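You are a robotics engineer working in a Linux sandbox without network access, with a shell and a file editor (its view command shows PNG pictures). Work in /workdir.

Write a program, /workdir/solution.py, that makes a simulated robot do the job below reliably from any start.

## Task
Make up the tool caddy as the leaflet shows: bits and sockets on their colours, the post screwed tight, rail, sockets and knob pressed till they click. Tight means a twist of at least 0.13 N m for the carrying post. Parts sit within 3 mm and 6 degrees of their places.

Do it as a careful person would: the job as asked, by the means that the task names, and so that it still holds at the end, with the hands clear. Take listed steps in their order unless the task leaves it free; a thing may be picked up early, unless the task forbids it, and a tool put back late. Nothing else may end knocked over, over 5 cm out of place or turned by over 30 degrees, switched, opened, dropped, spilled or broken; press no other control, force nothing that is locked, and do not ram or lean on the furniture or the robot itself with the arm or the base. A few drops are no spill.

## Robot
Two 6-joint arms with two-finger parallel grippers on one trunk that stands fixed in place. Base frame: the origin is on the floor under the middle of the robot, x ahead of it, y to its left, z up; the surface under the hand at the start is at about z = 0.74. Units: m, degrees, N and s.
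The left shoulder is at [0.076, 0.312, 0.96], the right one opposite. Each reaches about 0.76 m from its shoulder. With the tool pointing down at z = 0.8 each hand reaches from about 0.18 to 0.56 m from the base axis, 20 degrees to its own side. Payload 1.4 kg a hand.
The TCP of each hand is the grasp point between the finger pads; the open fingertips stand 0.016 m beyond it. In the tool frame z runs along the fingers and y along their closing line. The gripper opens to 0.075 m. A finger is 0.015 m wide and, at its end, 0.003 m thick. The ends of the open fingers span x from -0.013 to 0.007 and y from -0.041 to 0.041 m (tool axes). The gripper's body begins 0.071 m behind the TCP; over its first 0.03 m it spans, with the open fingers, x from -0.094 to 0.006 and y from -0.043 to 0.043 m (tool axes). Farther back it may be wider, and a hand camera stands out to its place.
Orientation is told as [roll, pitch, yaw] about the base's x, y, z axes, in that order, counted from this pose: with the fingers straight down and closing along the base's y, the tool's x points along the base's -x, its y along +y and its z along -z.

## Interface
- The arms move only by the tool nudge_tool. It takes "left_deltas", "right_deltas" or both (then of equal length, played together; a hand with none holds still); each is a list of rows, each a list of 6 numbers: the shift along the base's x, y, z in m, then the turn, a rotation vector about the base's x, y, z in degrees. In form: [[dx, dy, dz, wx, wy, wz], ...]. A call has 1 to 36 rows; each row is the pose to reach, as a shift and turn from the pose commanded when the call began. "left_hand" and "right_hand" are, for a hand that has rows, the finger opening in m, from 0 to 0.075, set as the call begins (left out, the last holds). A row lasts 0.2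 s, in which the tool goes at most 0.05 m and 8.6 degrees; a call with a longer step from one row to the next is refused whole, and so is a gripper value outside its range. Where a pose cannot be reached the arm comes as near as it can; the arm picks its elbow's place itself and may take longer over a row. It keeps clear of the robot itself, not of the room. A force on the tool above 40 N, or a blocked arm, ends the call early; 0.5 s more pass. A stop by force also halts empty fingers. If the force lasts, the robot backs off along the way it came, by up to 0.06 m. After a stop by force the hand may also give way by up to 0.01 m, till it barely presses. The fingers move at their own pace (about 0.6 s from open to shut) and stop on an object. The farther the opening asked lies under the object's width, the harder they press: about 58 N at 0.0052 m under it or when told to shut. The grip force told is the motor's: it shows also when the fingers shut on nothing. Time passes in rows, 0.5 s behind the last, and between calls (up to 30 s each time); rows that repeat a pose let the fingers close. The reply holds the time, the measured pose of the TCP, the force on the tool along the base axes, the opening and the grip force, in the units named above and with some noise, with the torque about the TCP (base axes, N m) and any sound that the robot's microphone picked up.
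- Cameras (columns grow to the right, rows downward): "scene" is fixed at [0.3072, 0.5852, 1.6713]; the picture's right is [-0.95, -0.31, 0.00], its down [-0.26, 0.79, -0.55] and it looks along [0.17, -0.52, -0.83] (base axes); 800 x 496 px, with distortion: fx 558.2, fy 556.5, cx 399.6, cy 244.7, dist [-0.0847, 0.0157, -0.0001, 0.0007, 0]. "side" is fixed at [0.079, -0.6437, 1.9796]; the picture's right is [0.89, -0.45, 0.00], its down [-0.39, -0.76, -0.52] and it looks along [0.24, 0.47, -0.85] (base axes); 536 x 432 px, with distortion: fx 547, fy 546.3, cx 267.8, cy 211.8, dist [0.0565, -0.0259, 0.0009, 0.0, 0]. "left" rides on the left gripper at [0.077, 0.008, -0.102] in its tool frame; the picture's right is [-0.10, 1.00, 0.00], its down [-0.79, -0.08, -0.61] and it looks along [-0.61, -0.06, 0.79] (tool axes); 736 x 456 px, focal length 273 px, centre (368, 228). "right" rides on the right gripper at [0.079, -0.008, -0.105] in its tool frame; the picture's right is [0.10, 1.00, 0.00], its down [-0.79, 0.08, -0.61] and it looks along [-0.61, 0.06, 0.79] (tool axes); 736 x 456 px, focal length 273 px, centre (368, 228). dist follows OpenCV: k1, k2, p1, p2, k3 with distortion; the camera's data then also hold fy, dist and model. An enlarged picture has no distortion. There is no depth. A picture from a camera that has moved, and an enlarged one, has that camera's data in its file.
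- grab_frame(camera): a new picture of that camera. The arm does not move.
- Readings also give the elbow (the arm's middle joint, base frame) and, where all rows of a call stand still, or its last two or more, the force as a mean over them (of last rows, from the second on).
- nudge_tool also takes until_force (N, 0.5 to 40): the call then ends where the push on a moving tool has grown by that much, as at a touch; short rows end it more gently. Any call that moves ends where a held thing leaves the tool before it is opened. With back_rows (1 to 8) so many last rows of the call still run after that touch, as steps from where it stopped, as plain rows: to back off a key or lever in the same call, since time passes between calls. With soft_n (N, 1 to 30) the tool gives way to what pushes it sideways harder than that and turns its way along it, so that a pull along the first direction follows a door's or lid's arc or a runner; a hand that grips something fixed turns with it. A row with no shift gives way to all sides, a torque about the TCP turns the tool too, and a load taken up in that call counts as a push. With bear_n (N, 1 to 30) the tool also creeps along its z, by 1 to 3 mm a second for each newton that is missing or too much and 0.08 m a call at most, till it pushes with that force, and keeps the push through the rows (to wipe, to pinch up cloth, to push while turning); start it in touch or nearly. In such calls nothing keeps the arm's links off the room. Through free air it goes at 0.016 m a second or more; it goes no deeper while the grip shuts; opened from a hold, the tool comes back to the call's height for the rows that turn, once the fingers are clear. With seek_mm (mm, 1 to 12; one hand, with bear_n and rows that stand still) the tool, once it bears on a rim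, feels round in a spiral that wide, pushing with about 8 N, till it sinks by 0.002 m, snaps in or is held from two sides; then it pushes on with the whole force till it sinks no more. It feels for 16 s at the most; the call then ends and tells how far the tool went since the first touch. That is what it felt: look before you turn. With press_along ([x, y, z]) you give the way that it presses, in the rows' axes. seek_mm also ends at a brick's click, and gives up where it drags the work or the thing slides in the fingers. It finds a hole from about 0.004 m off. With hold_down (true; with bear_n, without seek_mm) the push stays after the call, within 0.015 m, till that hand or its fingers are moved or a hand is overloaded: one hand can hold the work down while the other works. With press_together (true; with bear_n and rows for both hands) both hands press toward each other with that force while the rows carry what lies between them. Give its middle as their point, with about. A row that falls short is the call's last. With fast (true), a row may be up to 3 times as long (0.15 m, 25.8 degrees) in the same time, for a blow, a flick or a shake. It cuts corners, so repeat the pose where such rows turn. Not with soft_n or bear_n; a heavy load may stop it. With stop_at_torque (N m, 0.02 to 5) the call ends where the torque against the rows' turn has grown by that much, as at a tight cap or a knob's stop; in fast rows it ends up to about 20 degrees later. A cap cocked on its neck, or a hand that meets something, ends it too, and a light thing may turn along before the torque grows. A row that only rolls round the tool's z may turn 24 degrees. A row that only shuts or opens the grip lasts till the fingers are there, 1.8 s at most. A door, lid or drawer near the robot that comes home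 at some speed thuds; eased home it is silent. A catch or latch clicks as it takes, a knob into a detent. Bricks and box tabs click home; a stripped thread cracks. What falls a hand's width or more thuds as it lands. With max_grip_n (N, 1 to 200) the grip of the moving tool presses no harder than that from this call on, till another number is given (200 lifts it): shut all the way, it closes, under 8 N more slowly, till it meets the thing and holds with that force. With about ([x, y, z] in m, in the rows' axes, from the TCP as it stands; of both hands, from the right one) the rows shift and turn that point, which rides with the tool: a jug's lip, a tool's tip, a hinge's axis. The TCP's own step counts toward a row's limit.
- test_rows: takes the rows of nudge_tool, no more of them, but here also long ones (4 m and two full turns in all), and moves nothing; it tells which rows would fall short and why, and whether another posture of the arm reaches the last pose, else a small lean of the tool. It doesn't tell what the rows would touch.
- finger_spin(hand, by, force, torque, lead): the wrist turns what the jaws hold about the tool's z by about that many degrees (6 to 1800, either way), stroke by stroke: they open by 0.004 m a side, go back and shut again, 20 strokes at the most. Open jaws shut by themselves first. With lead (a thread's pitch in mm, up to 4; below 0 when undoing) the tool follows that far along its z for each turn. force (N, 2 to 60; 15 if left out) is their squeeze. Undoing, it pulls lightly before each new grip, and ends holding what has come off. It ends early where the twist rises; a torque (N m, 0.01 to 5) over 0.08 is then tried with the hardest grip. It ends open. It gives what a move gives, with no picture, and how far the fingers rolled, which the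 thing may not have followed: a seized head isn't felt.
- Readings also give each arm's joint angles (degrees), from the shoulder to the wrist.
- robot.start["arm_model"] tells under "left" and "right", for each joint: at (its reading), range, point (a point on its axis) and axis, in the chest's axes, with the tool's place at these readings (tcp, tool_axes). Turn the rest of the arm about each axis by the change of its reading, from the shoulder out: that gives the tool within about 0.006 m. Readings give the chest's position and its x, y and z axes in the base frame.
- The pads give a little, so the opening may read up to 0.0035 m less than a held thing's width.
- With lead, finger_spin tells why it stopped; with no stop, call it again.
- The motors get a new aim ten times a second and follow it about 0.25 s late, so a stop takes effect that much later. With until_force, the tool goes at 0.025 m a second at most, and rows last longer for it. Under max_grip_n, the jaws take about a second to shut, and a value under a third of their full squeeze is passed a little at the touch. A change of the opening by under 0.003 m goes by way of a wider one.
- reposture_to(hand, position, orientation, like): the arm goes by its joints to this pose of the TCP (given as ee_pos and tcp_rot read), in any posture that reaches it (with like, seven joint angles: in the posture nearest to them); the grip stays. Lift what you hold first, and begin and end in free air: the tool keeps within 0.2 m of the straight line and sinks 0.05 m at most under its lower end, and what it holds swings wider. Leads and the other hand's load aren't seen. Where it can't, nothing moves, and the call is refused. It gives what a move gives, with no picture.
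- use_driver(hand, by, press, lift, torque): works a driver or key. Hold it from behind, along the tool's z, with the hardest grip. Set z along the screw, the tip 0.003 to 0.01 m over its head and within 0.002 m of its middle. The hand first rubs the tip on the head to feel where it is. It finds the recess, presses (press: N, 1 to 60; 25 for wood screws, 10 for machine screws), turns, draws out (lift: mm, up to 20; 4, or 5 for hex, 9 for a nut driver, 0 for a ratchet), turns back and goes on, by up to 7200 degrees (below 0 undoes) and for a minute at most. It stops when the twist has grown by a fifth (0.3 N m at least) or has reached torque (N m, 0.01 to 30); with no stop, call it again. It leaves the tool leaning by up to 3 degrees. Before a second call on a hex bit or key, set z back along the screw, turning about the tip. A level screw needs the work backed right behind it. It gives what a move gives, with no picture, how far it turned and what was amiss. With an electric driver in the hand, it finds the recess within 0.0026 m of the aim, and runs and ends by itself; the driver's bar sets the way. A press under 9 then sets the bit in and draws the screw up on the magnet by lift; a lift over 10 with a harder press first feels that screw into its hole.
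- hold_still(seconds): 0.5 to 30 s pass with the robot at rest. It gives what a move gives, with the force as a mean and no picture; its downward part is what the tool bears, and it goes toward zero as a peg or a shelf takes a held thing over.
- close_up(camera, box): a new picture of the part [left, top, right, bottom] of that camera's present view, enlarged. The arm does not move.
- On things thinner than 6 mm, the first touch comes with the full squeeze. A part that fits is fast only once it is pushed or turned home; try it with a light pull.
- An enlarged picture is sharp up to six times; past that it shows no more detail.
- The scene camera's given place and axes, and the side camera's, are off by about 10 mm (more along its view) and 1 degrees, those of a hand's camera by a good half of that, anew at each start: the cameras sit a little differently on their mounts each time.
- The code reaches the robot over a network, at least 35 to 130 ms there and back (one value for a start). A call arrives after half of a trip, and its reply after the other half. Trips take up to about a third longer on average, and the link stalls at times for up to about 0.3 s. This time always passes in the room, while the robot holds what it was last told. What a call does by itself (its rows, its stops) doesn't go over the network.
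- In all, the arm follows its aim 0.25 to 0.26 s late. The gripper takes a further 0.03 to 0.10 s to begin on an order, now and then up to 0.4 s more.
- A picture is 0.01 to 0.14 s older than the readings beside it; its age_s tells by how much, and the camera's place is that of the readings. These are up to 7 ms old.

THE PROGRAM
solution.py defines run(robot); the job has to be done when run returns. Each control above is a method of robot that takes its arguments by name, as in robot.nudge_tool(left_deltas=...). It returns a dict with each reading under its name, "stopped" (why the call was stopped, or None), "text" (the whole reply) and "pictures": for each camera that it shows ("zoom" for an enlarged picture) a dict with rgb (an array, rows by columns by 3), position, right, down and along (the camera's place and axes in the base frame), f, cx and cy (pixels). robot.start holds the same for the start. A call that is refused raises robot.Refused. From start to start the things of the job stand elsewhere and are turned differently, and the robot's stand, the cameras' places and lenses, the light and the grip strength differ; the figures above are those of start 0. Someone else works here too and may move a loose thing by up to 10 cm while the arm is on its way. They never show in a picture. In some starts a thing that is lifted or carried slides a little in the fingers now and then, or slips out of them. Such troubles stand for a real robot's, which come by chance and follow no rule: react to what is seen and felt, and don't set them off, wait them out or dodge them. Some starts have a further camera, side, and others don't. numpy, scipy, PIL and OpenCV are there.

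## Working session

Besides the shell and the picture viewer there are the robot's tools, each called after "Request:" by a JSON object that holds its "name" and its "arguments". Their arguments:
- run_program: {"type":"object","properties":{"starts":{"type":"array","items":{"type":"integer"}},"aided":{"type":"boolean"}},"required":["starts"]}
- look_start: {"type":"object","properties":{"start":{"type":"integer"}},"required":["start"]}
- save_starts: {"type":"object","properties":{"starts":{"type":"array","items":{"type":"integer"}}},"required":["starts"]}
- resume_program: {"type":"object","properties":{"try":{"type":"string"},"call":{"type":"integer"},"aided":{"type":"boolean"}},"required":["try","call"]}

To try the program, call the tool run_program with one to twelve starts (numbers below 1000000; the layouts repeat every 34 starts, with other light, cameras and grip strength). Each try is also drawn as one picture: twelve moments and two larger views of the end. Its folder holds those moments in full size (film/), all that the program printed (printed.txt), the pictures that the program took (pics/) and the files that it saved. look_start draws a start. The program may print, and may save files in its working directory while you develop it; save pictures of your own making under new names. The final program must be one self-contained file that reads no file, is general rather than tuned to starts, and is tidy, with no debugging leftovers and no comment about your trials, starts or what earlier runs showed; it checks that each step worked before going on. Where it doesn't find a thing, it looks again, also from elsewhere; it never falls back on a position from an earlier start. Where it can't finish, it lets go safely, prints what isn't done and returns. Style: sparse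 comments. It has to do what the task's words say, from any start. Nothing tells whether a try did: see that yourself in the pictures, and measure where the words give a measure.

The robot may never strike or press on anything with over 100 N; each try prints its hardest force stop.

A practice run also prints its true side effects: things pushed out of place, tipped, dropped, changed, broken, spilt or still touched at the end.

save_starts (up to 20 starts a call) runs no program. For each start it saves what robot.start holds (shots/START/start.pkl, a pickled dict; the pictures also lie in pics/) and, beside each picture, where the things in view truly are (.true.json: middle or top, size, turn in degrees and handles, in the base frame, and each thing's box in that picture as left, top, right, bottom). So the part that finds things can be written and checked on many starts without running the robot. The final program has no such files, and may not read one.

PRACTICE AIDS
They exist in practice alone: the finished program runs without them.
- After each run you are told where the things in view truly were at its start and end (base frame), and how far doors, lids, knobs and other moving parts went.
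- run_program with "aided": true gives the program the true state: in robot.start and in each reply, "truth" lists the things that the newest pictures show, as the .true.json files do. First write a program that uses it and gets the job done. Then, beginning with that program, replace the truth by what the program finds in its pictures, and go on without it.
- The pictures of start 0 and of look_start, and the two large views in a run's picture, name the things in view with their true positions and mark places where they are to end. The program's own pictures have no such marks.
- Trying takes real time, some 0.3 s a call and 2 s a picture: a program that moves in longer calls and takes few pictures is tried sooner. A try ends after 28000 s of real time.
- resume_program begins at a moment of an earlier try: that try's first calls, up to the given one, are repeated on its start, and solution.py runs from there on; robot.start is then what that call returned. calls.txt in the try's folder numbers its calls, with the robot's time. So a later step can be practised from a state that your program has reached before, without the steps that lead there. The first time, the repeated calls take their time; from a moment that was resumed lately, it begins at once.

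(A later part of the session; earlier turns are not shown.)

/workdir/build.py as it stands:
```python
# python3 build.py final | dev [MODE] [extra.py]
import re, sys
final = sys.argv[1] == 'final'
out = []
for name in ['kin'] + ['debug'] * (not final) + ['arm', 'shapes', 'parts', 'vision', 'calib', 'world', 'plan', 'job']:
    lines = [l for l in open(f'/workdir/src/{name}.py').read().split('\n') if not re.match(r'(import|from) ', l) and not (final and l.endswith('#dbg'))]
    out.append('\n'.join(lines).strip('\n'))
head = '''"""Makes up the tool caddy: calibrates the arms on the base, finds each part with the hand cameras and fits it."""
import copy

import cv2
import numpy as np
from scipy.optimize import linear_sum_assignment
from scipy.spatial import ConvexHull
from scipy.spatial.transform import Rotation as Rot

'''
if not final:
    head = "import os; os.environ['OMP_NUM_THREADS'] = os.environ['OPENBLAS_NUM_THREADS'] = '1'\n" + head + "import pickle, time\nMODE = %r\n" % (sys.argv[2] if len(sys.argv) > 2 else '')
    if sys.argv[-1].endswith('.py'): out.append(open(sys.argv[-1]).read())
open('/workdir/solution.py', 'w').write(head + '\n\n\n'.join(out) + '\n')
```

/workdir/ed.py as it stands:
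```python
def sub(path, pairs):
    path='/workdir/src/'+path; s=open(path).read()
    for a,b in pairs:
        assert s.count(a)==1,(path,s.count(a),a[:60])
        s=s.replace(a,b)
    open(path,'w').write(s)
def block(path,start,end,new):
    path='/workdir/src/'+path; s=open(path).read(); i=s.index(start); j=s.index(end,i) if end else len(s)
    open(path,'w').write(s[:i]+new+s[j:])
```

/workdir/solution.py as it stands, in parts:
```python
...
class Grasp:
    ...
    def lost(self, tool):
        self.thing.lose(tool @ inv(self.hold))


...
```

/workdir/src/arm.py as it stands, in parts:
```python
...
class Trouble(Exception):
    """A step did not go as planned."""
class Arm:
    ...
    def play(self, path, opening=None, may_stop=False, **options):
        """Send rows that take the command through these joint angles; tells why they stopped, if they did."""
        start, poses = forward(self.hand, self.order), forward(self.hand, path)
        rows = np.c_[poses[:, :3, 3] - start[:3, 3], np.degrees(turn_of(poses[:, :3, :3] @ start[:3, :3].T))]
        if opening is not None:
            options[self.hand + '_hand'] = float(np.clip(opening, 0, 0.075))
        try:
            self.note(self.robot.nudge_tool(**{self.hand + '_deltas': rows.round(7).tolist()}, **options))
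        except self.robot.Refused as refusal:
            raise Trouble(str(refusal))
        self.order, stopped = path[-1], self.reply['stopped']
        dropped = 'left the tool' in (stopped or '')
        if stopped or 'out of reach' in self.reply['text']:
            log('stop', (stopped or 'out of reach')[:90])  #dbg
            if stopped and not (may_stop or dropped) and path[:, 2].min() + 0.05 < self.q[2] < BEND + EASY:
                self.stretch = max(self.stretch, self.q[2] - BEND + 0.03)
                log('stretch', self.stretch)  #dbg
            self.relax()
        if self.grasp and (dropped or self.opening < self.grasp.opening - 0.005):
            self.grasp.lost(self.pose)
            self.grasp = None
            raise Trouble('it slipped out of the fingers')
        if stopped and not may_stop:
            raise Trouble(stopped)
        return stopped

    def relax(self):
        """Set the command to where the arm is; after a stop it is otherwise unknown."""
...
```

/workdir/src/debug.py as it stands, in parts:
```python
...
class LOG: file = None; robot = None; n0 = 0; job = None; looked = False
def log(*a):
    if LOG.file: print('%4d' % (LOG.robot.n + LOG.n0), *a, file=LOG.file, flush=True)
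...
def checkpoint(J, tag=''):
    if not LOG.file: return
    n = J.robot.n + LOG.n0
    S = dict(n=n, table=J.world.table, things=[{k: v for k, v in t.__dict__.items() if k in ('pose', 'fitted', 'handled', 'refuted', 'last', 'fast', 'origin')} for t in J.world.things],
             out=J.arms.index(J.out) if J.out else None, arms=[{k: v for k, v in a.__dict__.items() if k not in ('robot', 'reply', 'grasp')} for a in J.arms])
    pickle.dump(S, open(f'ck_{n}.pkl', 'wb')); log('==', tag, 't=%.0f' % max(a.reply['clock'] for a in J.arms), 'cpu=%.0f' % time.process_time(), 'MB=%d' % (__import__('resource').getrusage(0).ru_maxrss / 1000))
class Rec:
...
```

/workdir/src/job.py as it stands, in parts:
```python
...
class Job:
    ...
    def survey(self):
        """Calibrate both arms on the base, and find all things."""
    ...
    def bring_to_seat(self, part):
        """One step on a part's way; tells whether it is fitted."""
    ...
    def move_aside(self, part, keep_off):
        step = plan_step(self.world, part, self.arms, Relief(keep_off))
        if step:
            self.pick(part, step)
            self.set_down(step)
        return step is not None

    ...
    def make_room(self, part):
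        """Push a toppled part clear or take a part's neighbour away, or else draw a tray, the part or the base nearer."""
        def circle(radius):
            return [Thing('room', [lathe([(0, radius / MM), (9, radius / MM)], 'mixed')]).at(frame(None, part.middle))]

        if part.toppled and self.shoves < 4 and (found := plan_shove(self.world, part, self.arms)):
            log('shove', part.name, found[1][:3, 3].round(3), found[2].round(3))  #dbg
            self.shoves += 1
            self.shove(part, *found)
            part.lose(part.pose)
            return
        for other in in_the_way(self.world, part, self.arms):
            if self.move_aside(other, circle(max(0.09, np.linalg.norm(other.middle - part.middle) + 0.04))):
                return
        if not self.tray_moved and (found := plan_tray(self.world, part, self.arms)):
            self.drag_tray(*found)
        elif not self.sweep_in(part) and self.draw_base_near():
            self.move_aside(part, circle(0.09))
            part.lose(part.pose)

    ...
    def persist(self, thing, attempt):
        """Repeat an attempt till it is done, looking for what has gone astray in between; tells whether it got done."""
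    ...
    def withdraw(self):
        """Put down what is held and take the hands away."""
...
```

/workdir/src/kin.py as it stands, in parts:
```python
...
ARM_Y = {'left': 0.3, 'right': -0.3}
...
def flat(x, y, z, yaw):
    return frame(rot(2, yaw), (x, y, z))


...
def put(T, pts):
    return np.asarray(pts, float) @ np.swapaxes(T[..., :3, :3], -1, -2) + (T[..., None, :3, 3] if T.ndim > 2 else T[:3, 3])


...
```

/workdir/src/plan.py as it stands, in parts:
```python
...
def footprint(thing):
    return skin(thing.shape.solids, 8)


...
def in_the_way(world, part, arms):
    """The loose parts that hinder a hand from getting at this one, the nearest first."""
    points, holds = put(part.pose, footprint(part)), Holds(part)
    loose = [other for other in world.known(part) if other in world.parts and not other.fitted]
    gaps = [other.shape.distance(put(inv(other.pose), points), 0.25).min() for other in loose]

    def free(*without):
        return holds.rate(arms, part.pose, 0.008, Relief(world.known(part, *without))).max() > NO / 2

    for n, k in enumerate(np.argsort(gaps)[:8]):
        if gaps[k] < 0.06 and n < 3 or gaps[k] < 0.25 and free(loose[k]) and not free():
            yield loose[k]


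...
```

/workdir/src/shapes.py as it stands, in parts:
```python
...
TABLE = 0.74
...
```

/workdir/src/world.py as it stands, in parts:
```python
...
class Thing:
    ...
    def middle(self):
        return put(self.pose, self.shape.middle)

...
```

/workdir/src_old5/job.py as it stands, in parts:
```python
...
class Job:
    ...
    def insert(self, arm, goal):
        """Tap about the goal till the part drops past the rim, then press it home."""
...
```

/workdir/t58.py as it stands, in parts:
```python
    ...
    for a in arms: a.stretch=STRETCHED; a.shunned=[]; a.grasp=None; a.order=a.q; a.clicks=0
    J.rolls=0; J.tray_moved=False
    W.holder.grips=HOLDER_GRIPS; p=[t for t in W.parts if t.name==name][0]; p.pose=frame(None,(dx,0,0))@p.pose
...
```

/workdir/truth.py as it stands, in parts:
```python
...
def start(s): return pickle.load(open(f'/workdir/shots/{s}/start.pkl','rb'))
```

```bash
cd /workdir; cat > /tmp/fix.py <<'EOF'
import sys; sys.path.insert(0,'/workdir')
from ed import *
sub('job.py', [('''        for other in in_the_way(self.world, part, self.arms):
            if self.move_aside(other, circle(max(0.09, np.linalg.norm(other.middle - part.middle) + 0.04))):
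                return
''','''        if any(self.move_aside(other, circle(max(0.09, gap + 0.04))) for other, gap in in_the_way(self.world, part, self.arms)):
            return
''')])
sub('plan.py', [("the nearest first.", "the nearest first, with their distances from its middle."),
  ("            yield loose[k]\n", "            yield loose[k], np.linalg.norm(put(loose[k].pose, footprint(loose[k])) - part.middle, axis=1).min()\n")])
EOF
python3 /tmp/fix.py; cat > x26.py <<'EOF'
def run(robot):
    robot = Rec(robot); job = Job(robot); LOG.job = job; W = job.world
    for arm in job.arms: arm.relax()
    stock = W.take_stock
    def first(views):
        for t in W.parts[:4]: t.pose = W.base.pose @ t.seat; t.fitted = t.fast = True
        W.rail.handled = True; W.rail.last = flat(.5, -.15, TABLE, 0); W.take_stock = stock
        return stock(views)
    W.take_stock = first
    try:
        job.survey(); checkpoint(job, 'survey'); job.arms[0].clicks = 1
        print('rail done', job.persist(W.rail, lambda: job.bring_to_seat(W.rail)))
    except Exception as reason:
        import traceback; log('STOP', traceback.format_exc())
    job.withdraw()
EOF
python3 build.py dev '' x26.py
```

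```text
(no output)
```

Request:
{"name": "resume_program", "arguments": {"try": "054_start202", "call": 431, "aided": true}}

```text
start 202: the program crashed; ended at 662 s after 0 calls; force stops 0; side effects: none; picture: runs/055_start202/film.png
truly, at the start (base frame, m): caddy base middle [0.497, 0.025, 0.757], turned -91.0 degrees; bit holder middle [0.436, 0.496, 0.75], turned 0.0 degrees; red ringed bit middle [0.433, 0.26, 0.769], turned -90.0 degrees; orange ringed bit middle [0.478, 0.296, 0.769], turned -90.0 degrees; yellow ringed bit middle [0.433, 0.368, 0.769], turned -90.0 degrees; green ringed bit middle [0.478, 0.332, 0.769], turned -90.0 degrees; blue ringed bit middle [0.478, 0.26, 0.769], turned -90.0 degrees; purple ringed bit middle [0.433, 0.332, 0.769], turned -90.0 degrees; white ringed bit middle [0.478, 0.368, 0.769], turned -90.0 degrees; black ringed bit middle [0.433, 0.296, 0.769], turned -90.0 degrees; pocket level middle [0.351, 0.243, 0.751], turned 31.0 degrees; bit driver middle [0.518, -0.321, 0.757], turned -90.0 degrees; socket rail middle [0.518, -0.169, 0.753], turned 0.0 degrees; red ringed socket middle [0.663, 0.039, 0.754], turned -135.0 degrees; orange ringed socket middle [0.379, -0.207, 0.754], turned -97.0 degrees; yellow ringed socket middle [0.327, -0.185, 0.754], turned 51.0 degrees
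truly, at the end (base frame, m): caddy base middle [0.394, 0.053, 0.757], turned -90.0 degrees; bit holder middle [0.436, 0.496, 0.75], turned 0.0 degrees; red ringed bit middle [0.433, 0.26, 0.769], turned -90.0 degrees; orange ringed bit middle [0.478, 0.296, 0.769], turned -90.0 degrees; yellow ringed bit middle [0.433, 0.368, 0.769], turned -90.0 degrees; green ringed bit middle [0.478, 0.332, 0.769], turned -90.0 degrees; blue ringed bit middle [0.478, 0.26, 0.769], turned -90.0 degrees; purple ringed bit middle [0.433, 0.332, 0.769], turned -90.0 degrees; white ringed bit middle [0.478, 0.368, 0.769], turned -90.0 degrees; black ringed bit middle [0.433, 0.296, 0.769], turned -90.0 degrees; pocket level middle [0.423, 0.125, 0.767], turned -90.0 degrees; bit driver middle [0.464, 0.053, 0.769], turned 180.0 degrees; socket rail middle [0.508, -0.146, 0.753], turned 4.0 degrees; red ringed socket middle [0.663, 0.039, 0.754], turned -135.0 degrees; orange ringed socket middle [0.379, -0.207, 0.754], turned -97.0 degrees; yellow ringed socket middle [0.327, -0.185, 0.754], turned 51.0 degrees
Traceback (most recent call last):
  File "solution.py", line 2549, in run
    robot = Rec(robot); job = Job(robot); LOG.job = job; W = job.world
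                              ~~~^^^^^^^
  File "solution.py", line 1923, in __init__
    self.arms = [Arm(robot, hand) for hand in ARM_Y]
                 ~~~^^^^^^^^^^^^^
  File "solution.py", line 221, in __init__
    picture = robot.start['pictures'][hand]
              ~~~~~~~~~~~~~~~~~~~~~~~^^^^^^
KeyError: 'left'
```

```bash
cd /workdir; python3 - <<'EOF'
s=open('x26.py').read()
s=s.replace("def run(robot):\n","def run(robot):\n    start = dict(robot.hold_still(seconds=1)); start['pictures'] = {h: robot.grab_frame(camera=h)['pictures'][h] for h in ARM_Y}; robot.start = start\n")
open('x26.py','w').write(s)
EOF
python3 build.py dev '' x26.py
```

```text
(no output)
```

Request:
{"name": "resume_program", "arguments": {"try": "054_start202", "call": 431, "aided": true}}

```text
start 202: the program ran to its end; ended at 1102 s after 322 calls; force stops 0; side effects: none; picture: runs/056_start202/film.png
truly, at the start (base frame, m): caddy base middle [0.497, 0.025, 0.757], turned -91.0 degrees; bit holder middle [0.436, 0.496, 0.75], turned 0.0 degrees; red ringed bit middle [0.433, 0.26, 0.769], turned -90.0 degrees; orange ringed bit middle [0.478, 0.296, 0.769], turned -90.0 degrees; yellow ringed bit middle [0.433, 0.368, 0.769], turned -90.0 degrees; green ringed bit middle [0.478, 0.332, 0.769], turned -90.0 degrees; blue ringed bit middle [0.478, 0.26, 0.769], turned -90.0 degrees; purple ringed bit middle [0.433, 0.332, 0.769], turned -90.0 degrees; white ringed bit middle [0.478, 0.368, 0.769], turned -90.0 degrees; black ringed bit middle [0.433, 0.296, 0.769], turned -90.0 degrees; pocket level middle [0.351, 0.243, 0.751], turned 31.0 degrees; bit driver middle [0.518, -0.321, 0.757], turned -90.0 degrees; socket rail middle [0.518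, -0.169, 0.753], turned 0.0 degrees; red ringed socket middle [0.663, 0.039, 0.754], turned -135.0 degrees; orange ringed socket middle [0.379, -0.207, 0.754], turned -97.0 degrees; yellow ringed socket middle [0.327, -0.185, 0.754], turned 51.0 degrees
truly, at the end (base frame, m): caddy base middle [0.394, 0.053, 0.757], turned -90.0 degrees; bit holder middle [0.436, 0.496, 0.75], turned 0.0 degrees; red ringed bit middle [0.433, 0.26, 0.769], turned -90.0 degrees; orange ringed bit middle [0.478, 0.296, 0.769], turned -90.0 degrees; yellow ringed bit middle [0.433, 0.368, 0.769], turned -90.0 degrees; green ringed bit middle [0.478, 0.332, 0.769], turned -90.0 degrees; blue ringed bit middle [0.478, 0.26, 0.769], turned -90.0 degrees; purple ringed bit middle [0.433, 0.332, 0.769], turned -90.0 degrees; white ringed bit middle [0.478, 0.368, 0.769], turned -90.0 degrees; black ringed bit middle [0.433, 0.296, 0.769], turned -90.0 degrees; pocket level middle [0.423, 0.125, 0.767], turned -90.0 degrees; bit driver middle [0.464, 0.053, 0.769], turned 180.0 degrees; socket rail middle [0.38, 0.053, 0.766], turned -90.0 degrees; red ringed socket middle [0.663, 0.039, 0.754], turned -135.0 degrees; orange ringed socket middle [0.379, -0.207, 0.754], turned -97.0 degrees; yellow ringed socket middle [0.327, -0.185, 0.754], turned 51.0 degrees
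rail: the fingers did not get round it
rail: it has slid in the fingers
rail done True
```

```bash
cd /workdir; grep -v "settle\|found [a-z]* \(socket\|bit\)\|^.*tray 0\|leaflet\|block\|bits" runs/056_start202/dbg.txt | cut -c1-170 | head -90
```

```text
   1 relax [0. 0. 0. 0. 0. 0.] None
   2 relax [ 0.  -0.2  0.1  0.   0.   0. ] None
  29 gains [0.8035 0.8039 0.7969]
  29 gains [0.8572 0.8374 0.8295]
  66 sightings [10, 8]
  66 sightings [11, 11]
  66 sightings [11, 10]
  66 strays 0 18
  66 found holder 0.62 [ 0.016 -0.006  1.     0.45   0.484  0.74 ]
  66 found rail 0.35 [-0.026  0.727 -0.686  0.502 -0.17   0.759]
  66 == survey t=745 cpu=17 MB=531
  66 shove rail [ 0.499 -0.142  0.775] [ 0.001 -0.042 -0.   ]
 110    base first 0.82
 110    base first 0.75
 110 find base 0.90 [ 1.1  0.4 -0.7 -0.2  0.1 -0.1]
 110 found holder 0.71 [-0.009 -0.006  1.     0.449  0.484  0.741]
 110 found rail 0.29 [-0.045  0.727 -0.685  0.503 -0.201  0.757]
 110 shove rail [ 0.499 -0.173  0.773] [ 0.002 -0.042 -0.   ]
 179    base first 0.83
 179    base first 0.74
 179    base first 0.74
 179    base first 0.74
 179    base first 0.69
 179 find base 0.83 [-0.8  0.1 -0.4 -0.1  0.   0. ]
 179 found holder 0.82 [ 0.002 -0.009  1.     0.449  0.484  0.741]
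 179 found rail 0.24 [-0.086  0.727 -0.681  0.505 -0.231  0.758]
 179 take rail right -10.0 staging tilt 21 [ 0.505 -0.231  0.758]
 182    sight 0.39 [-1.7 -1.9 -0.8 -0.   0.8 -0.4]
 189    grip 0.0 of 10.0 [-0.5 -2.7 -0.1  0.7  0.1  0.2]
 190 TROUBLE rail the fingers did not get round it
 216    base first 0.78
 216    base first 0.75
 216    base first 0.73
 216    base first 0.73
 216    base first 0.71
 216 find base 0.79 [-0.6 -0.2  0.2 -0.  -0.1  0.1]
 216 found holder 0.62 [ 0.012 -0.012  1.     0.45   0.484  0.74 ]
 216 found rail 0.28 [-0.075  0.736 -0.673  0.505 -0.235  0.758]
 216 take rail right -8.9 staging tilt 31 [ 0.505 -0.235  0.758]
 219    sight 0.35 [-0.4 -1.5  1.1 -0.3 -0.5  0.3]
 223    grip 9.0 of 10.0 [ 1.1 -1.1  1.3  0.8  0.4 -0.4]
 227    held first 0.56
 227    held 0.96 91 [  4.1  -0.4  -0.3   0.4  -0.4 -21.4]
 227    tip -0.4
 227 TROUBLE rail it has slid in the fingers
 231    held 0.92 92 [ 0.1 -0.1  0.1  0.2 -0.1  0.5]
 231    tip -0.4
 233    go [-0.   2.9 -2.7 -0.7] [ 0.5  1.2  0.1  0.8 -0.8  0.1] 
 275    base first 0.82
 275    base first 0.75
 275 find base 0.89 [ 1.4 -0.  -0.7 -0.2  0.1 -0.2]
 275 found holder 0.73 [-0.007 -0.014  1.     0.449  0.484  0.741]
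 275 found rail 0.72 [ 0.005 -0.001  1.     0.353 -0.444  0.74 ]
 275 take rail right -9.4 staging tilt 0 [ 0.353 -0.444  0.74 ]
 278    sight 0.75 [-0.2  0.9 -0.4  0.1  0.2  0.3]
 286    grip 23.2 of 24.0 [0.3 0.1 1.2 0.2 0.1 0.2]
 290    held 0.95 178 [ 0.7  0.4 -0.2  0.1  0.1  0.3]
 290    tip -0.0
 292    go [-0. -0. -4. -1.] [-1.2  0.7 -1.3  0.3  0.2  0. ] 
 295 take rail right -4.1 final tilt 16 [ 0.319 -0.439  0.74 ]
 298    sight 0.65 [-1.1 -1.5 -0.4  0.1 -0.1  0.1]
 303    grip 8.0 of 8.8 [ 0.6  0.3 -0.2 -0.3  0.2 -0. ]
 308    held first 0.73
 308    held 0.74 125 [ 0.2 -0.  -0.4  0.   0.5  0.1]
 308    base 0.95 173 [-1.6 -1.4 -0.2 -0.3  0.1  0.3]
 311    go [ 0.   0.   6.  -1.7] [ 0.1 -0.4  3.5 -0.3  0.1  0. ] 
 312    go [ 0.1 -0.4  0.  -4. ] [-0.8 -1.1 -0.7 -0.   0.1  0.1] CLICK
 316    base 0.96 179 [ 0.5 -0.4  0.7 -0.6  0.   0. ]
 316    seated rail 0.57 [-0.1  0.   0.9  0.6  0.3  0. ]
 316 == rail t=1095 cpu=60 MB=539
```

```bash
cd /workdir; cat > /tmp/fix.py <<'EOF'
import sys; sys.path.insert(0,'/workdir')
from ed import *
sub('arm.py', [('''            self.grasp.lost(self.pose)
            self.grasp = None
            raise Trouble('it slipped out of the fingers')
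''','''            grasp, self.grasp = self.grasp, None
            grasp.lost(self.pose)
            raise Trouble(f'the {grasp.thing.name} slipped out of the fingers')
''')])
EOF
python3 /tmp/fix.py; sed -i 's/J.rolls=0;/J.rolls=J.shoves=0;/' t58.py; timeout 200 python3 t58.py 2>&1 | grep -v "take\|^     " ; python3 build.py final; python3 -c "import solution; print('ok')"; python3 -m pyflakes solution.py 2>&1 | head; grep -n "dbg\|open(\|truth\|np.save\|pickle\| log(\|keep(" solution.py | head; diff solution_054.py solution.py
```

```text
runs/032_start116 orange socket 0.007 0
 -> True 7s
runs/032_start116 orange socket 0.025 0
 -> True 10s
runs/032_start116 orange socket 0.007 1
 -> None 7s
runs/032_start120 level 0.03 0
 -> None 9s
runs/043_start156 knob 0.01 0
 -> True 8s
runs/044_start156 knob -0.02 1
 -> True 1s
ok
python3.13: No module named pyflakes
248,250c248,250
<             self.grasp.lost(self.pose)
<             self.grasp = None
<             raise Trouble('it slipped out of the fingers')
---
>             grasp, self.grasp = self.grasp, None
>             grasp.lost(self.pose)
>             raise Trouble(f'the {grasp.thing.name} slipped out of the fingers')
1575c1575
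<     """The loose parts that hinder a hand from getting at this one, the nearest first, with their distances."""
---
>     """The loose parts that hinder a hand from getting at this one, the nearest first, with their distances from its middle."""
1585c1585
<             yield loose[k], gaps[k]
---
>             yield loose[k], np.linalg.norm(put(loose[k].pose, footprint(loose[k])) - part.middle, axis=1).min()
1616a1617,1633
> def plan_shove(world, part, arms):
>     """How the shut fingers can push a toppled bar foot first, so that it rolls back or slides clear: the arm, its start and the stroke."""
>     relief, points, yaw, ways = Relief(world.known(part)), put(part.pose, footprint(part)), yaw_of(part.pose), []
>     flips, leans = np.radians([(flip, lean) for flip in (0, 180) for lean in LEANS]).T
>     for push in np.outer((-1, 1), rot(2, yaw)[:, 1]):
>         shifts = frame(None, np.linspace(0, RUN_UP + 0.03, 6)[:, None] * push)
>         if push @ part.pose[:3, 2] > 0.2 or relief.gaps(shifts[2:], points, 2).min() < -4:
>             continue
>         x, y, _ = part.middle + (((points - part.middle) @ push).min() - RUN_UP) * push
>         starts = frame(aim(yaw + flips, leans), np.tile((x, y, points[:, 2].max() - 0.009), (len(leans), 1))) @ frame(None, (0, 0, -0.016))
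>         for arm in arms:
>             merit = rate(arm, shifts[:, None] @ starts, 0.0, relief).min(0)
>             if merit.max() > NO / 2:
>                 ways.append((merit.max(), arm, starts[merit.argmax()], shifts[-1, :3, 3]))
>     return max(ways, key=lambda way: way[0])[1:] if ways else None
> 
> 
1857c1874
<         self.tours = self.unheard = self.rolls = 0
---
>         self.tours = self.unheard = self.rolls = self.shoves = 0
2284a2302,2312
>     def shove(self, part, arm, start, shift):
>         """Come down beside a part, push it along and draw back a little."""
>         run_up = RUN_UP * shift / np.linalg.norm(shift)
>         self.travel(arm, raised(start, 0.05), 0.0)
>         arm.settle(raised(start, 0.025), 0.5, 0.0015, 3)
>         arm.settle(start, 0.25, 0.001, 3)
>         part.pose = part.origin = frame(None, shift - run_up) @ part.pose
>         part.handled, part.refuted = True, []
>         for move in (shift, -run_up):
>             arm.line(frame(None, move) @ arm.true(arm.order), 0.15)
> 
2294d2321
<             run_up = RUN_UP * shift / np.linalg.norm(shift)
2297,2303c2324
<             self.travel(arm, raised(start, 0.05))
<             arm.settle(raised(start, 0.025), 0.5, 0.0015, 3)
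<             arm.settle(start, 0.25, 0.001, 3)
<             part.pose = part.origin = frame(None, shift - run_up) @ part.pose
<             part.handled, part.refuted = True, []
<             for move in (shift, -run_up):
<                 arm.line(frame(None, move) @ arm.true(arm.order), 0.15)
---
>             self.shove(part, arm, start, shift)
2309c2330
<         """Clear a part's neighbour away, or else draw a tray, the part or the base nearer."""
---
>         """Push a toppled part clear or take a part's neighbour away, or else draw a tray, the part or the base nearer."""
2313c2334,2339
<         if any(self.move_aside(other, circle(max(0.09, gap + 0.05))) for other, gap in in_the_way(self.world, part, self.arms)):
---
>         if part.toppled and self.shoves < 4 and (found := plan_shove(self.world, part, self.arms)):
>             self.shoves += 1
>             self.shove(part, *found)
>             part.lose(part.pose)
>             return
>         if any(self.move_aside(other, circle(max(0.09, gap + 0.04))) for other, gap in in_the_way(self.world, part, self.arms)):
```

```bash
cd /workdir; timeout 200 python3 t58.py > /tmp/new.txt 2>&1; mv src src_new; cp -r src_old11 src; timeout 200 python3 t58.py > /tmp/old.txt 2>&1; rm -rf src; mv src_new src; diff <(sed 's/ [0-9]*s$//' /tmp/old.txt) <(sed 's/ [0-9]*s$//' /tmp/new.txt) | cut -c1-150 | head -40; grep -c . /tmp/new.txt; grep -- "->" /tmp/old.txt | grep -v take; grep -c plan_shove src/plan.py solution.py
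```

```text
46
 -> True 8s
 -> True 12s
 -> None 8s
 -> None 10s
 -> True 7s
 -> True 1s
src/plan.py:1
solution.py:2
```

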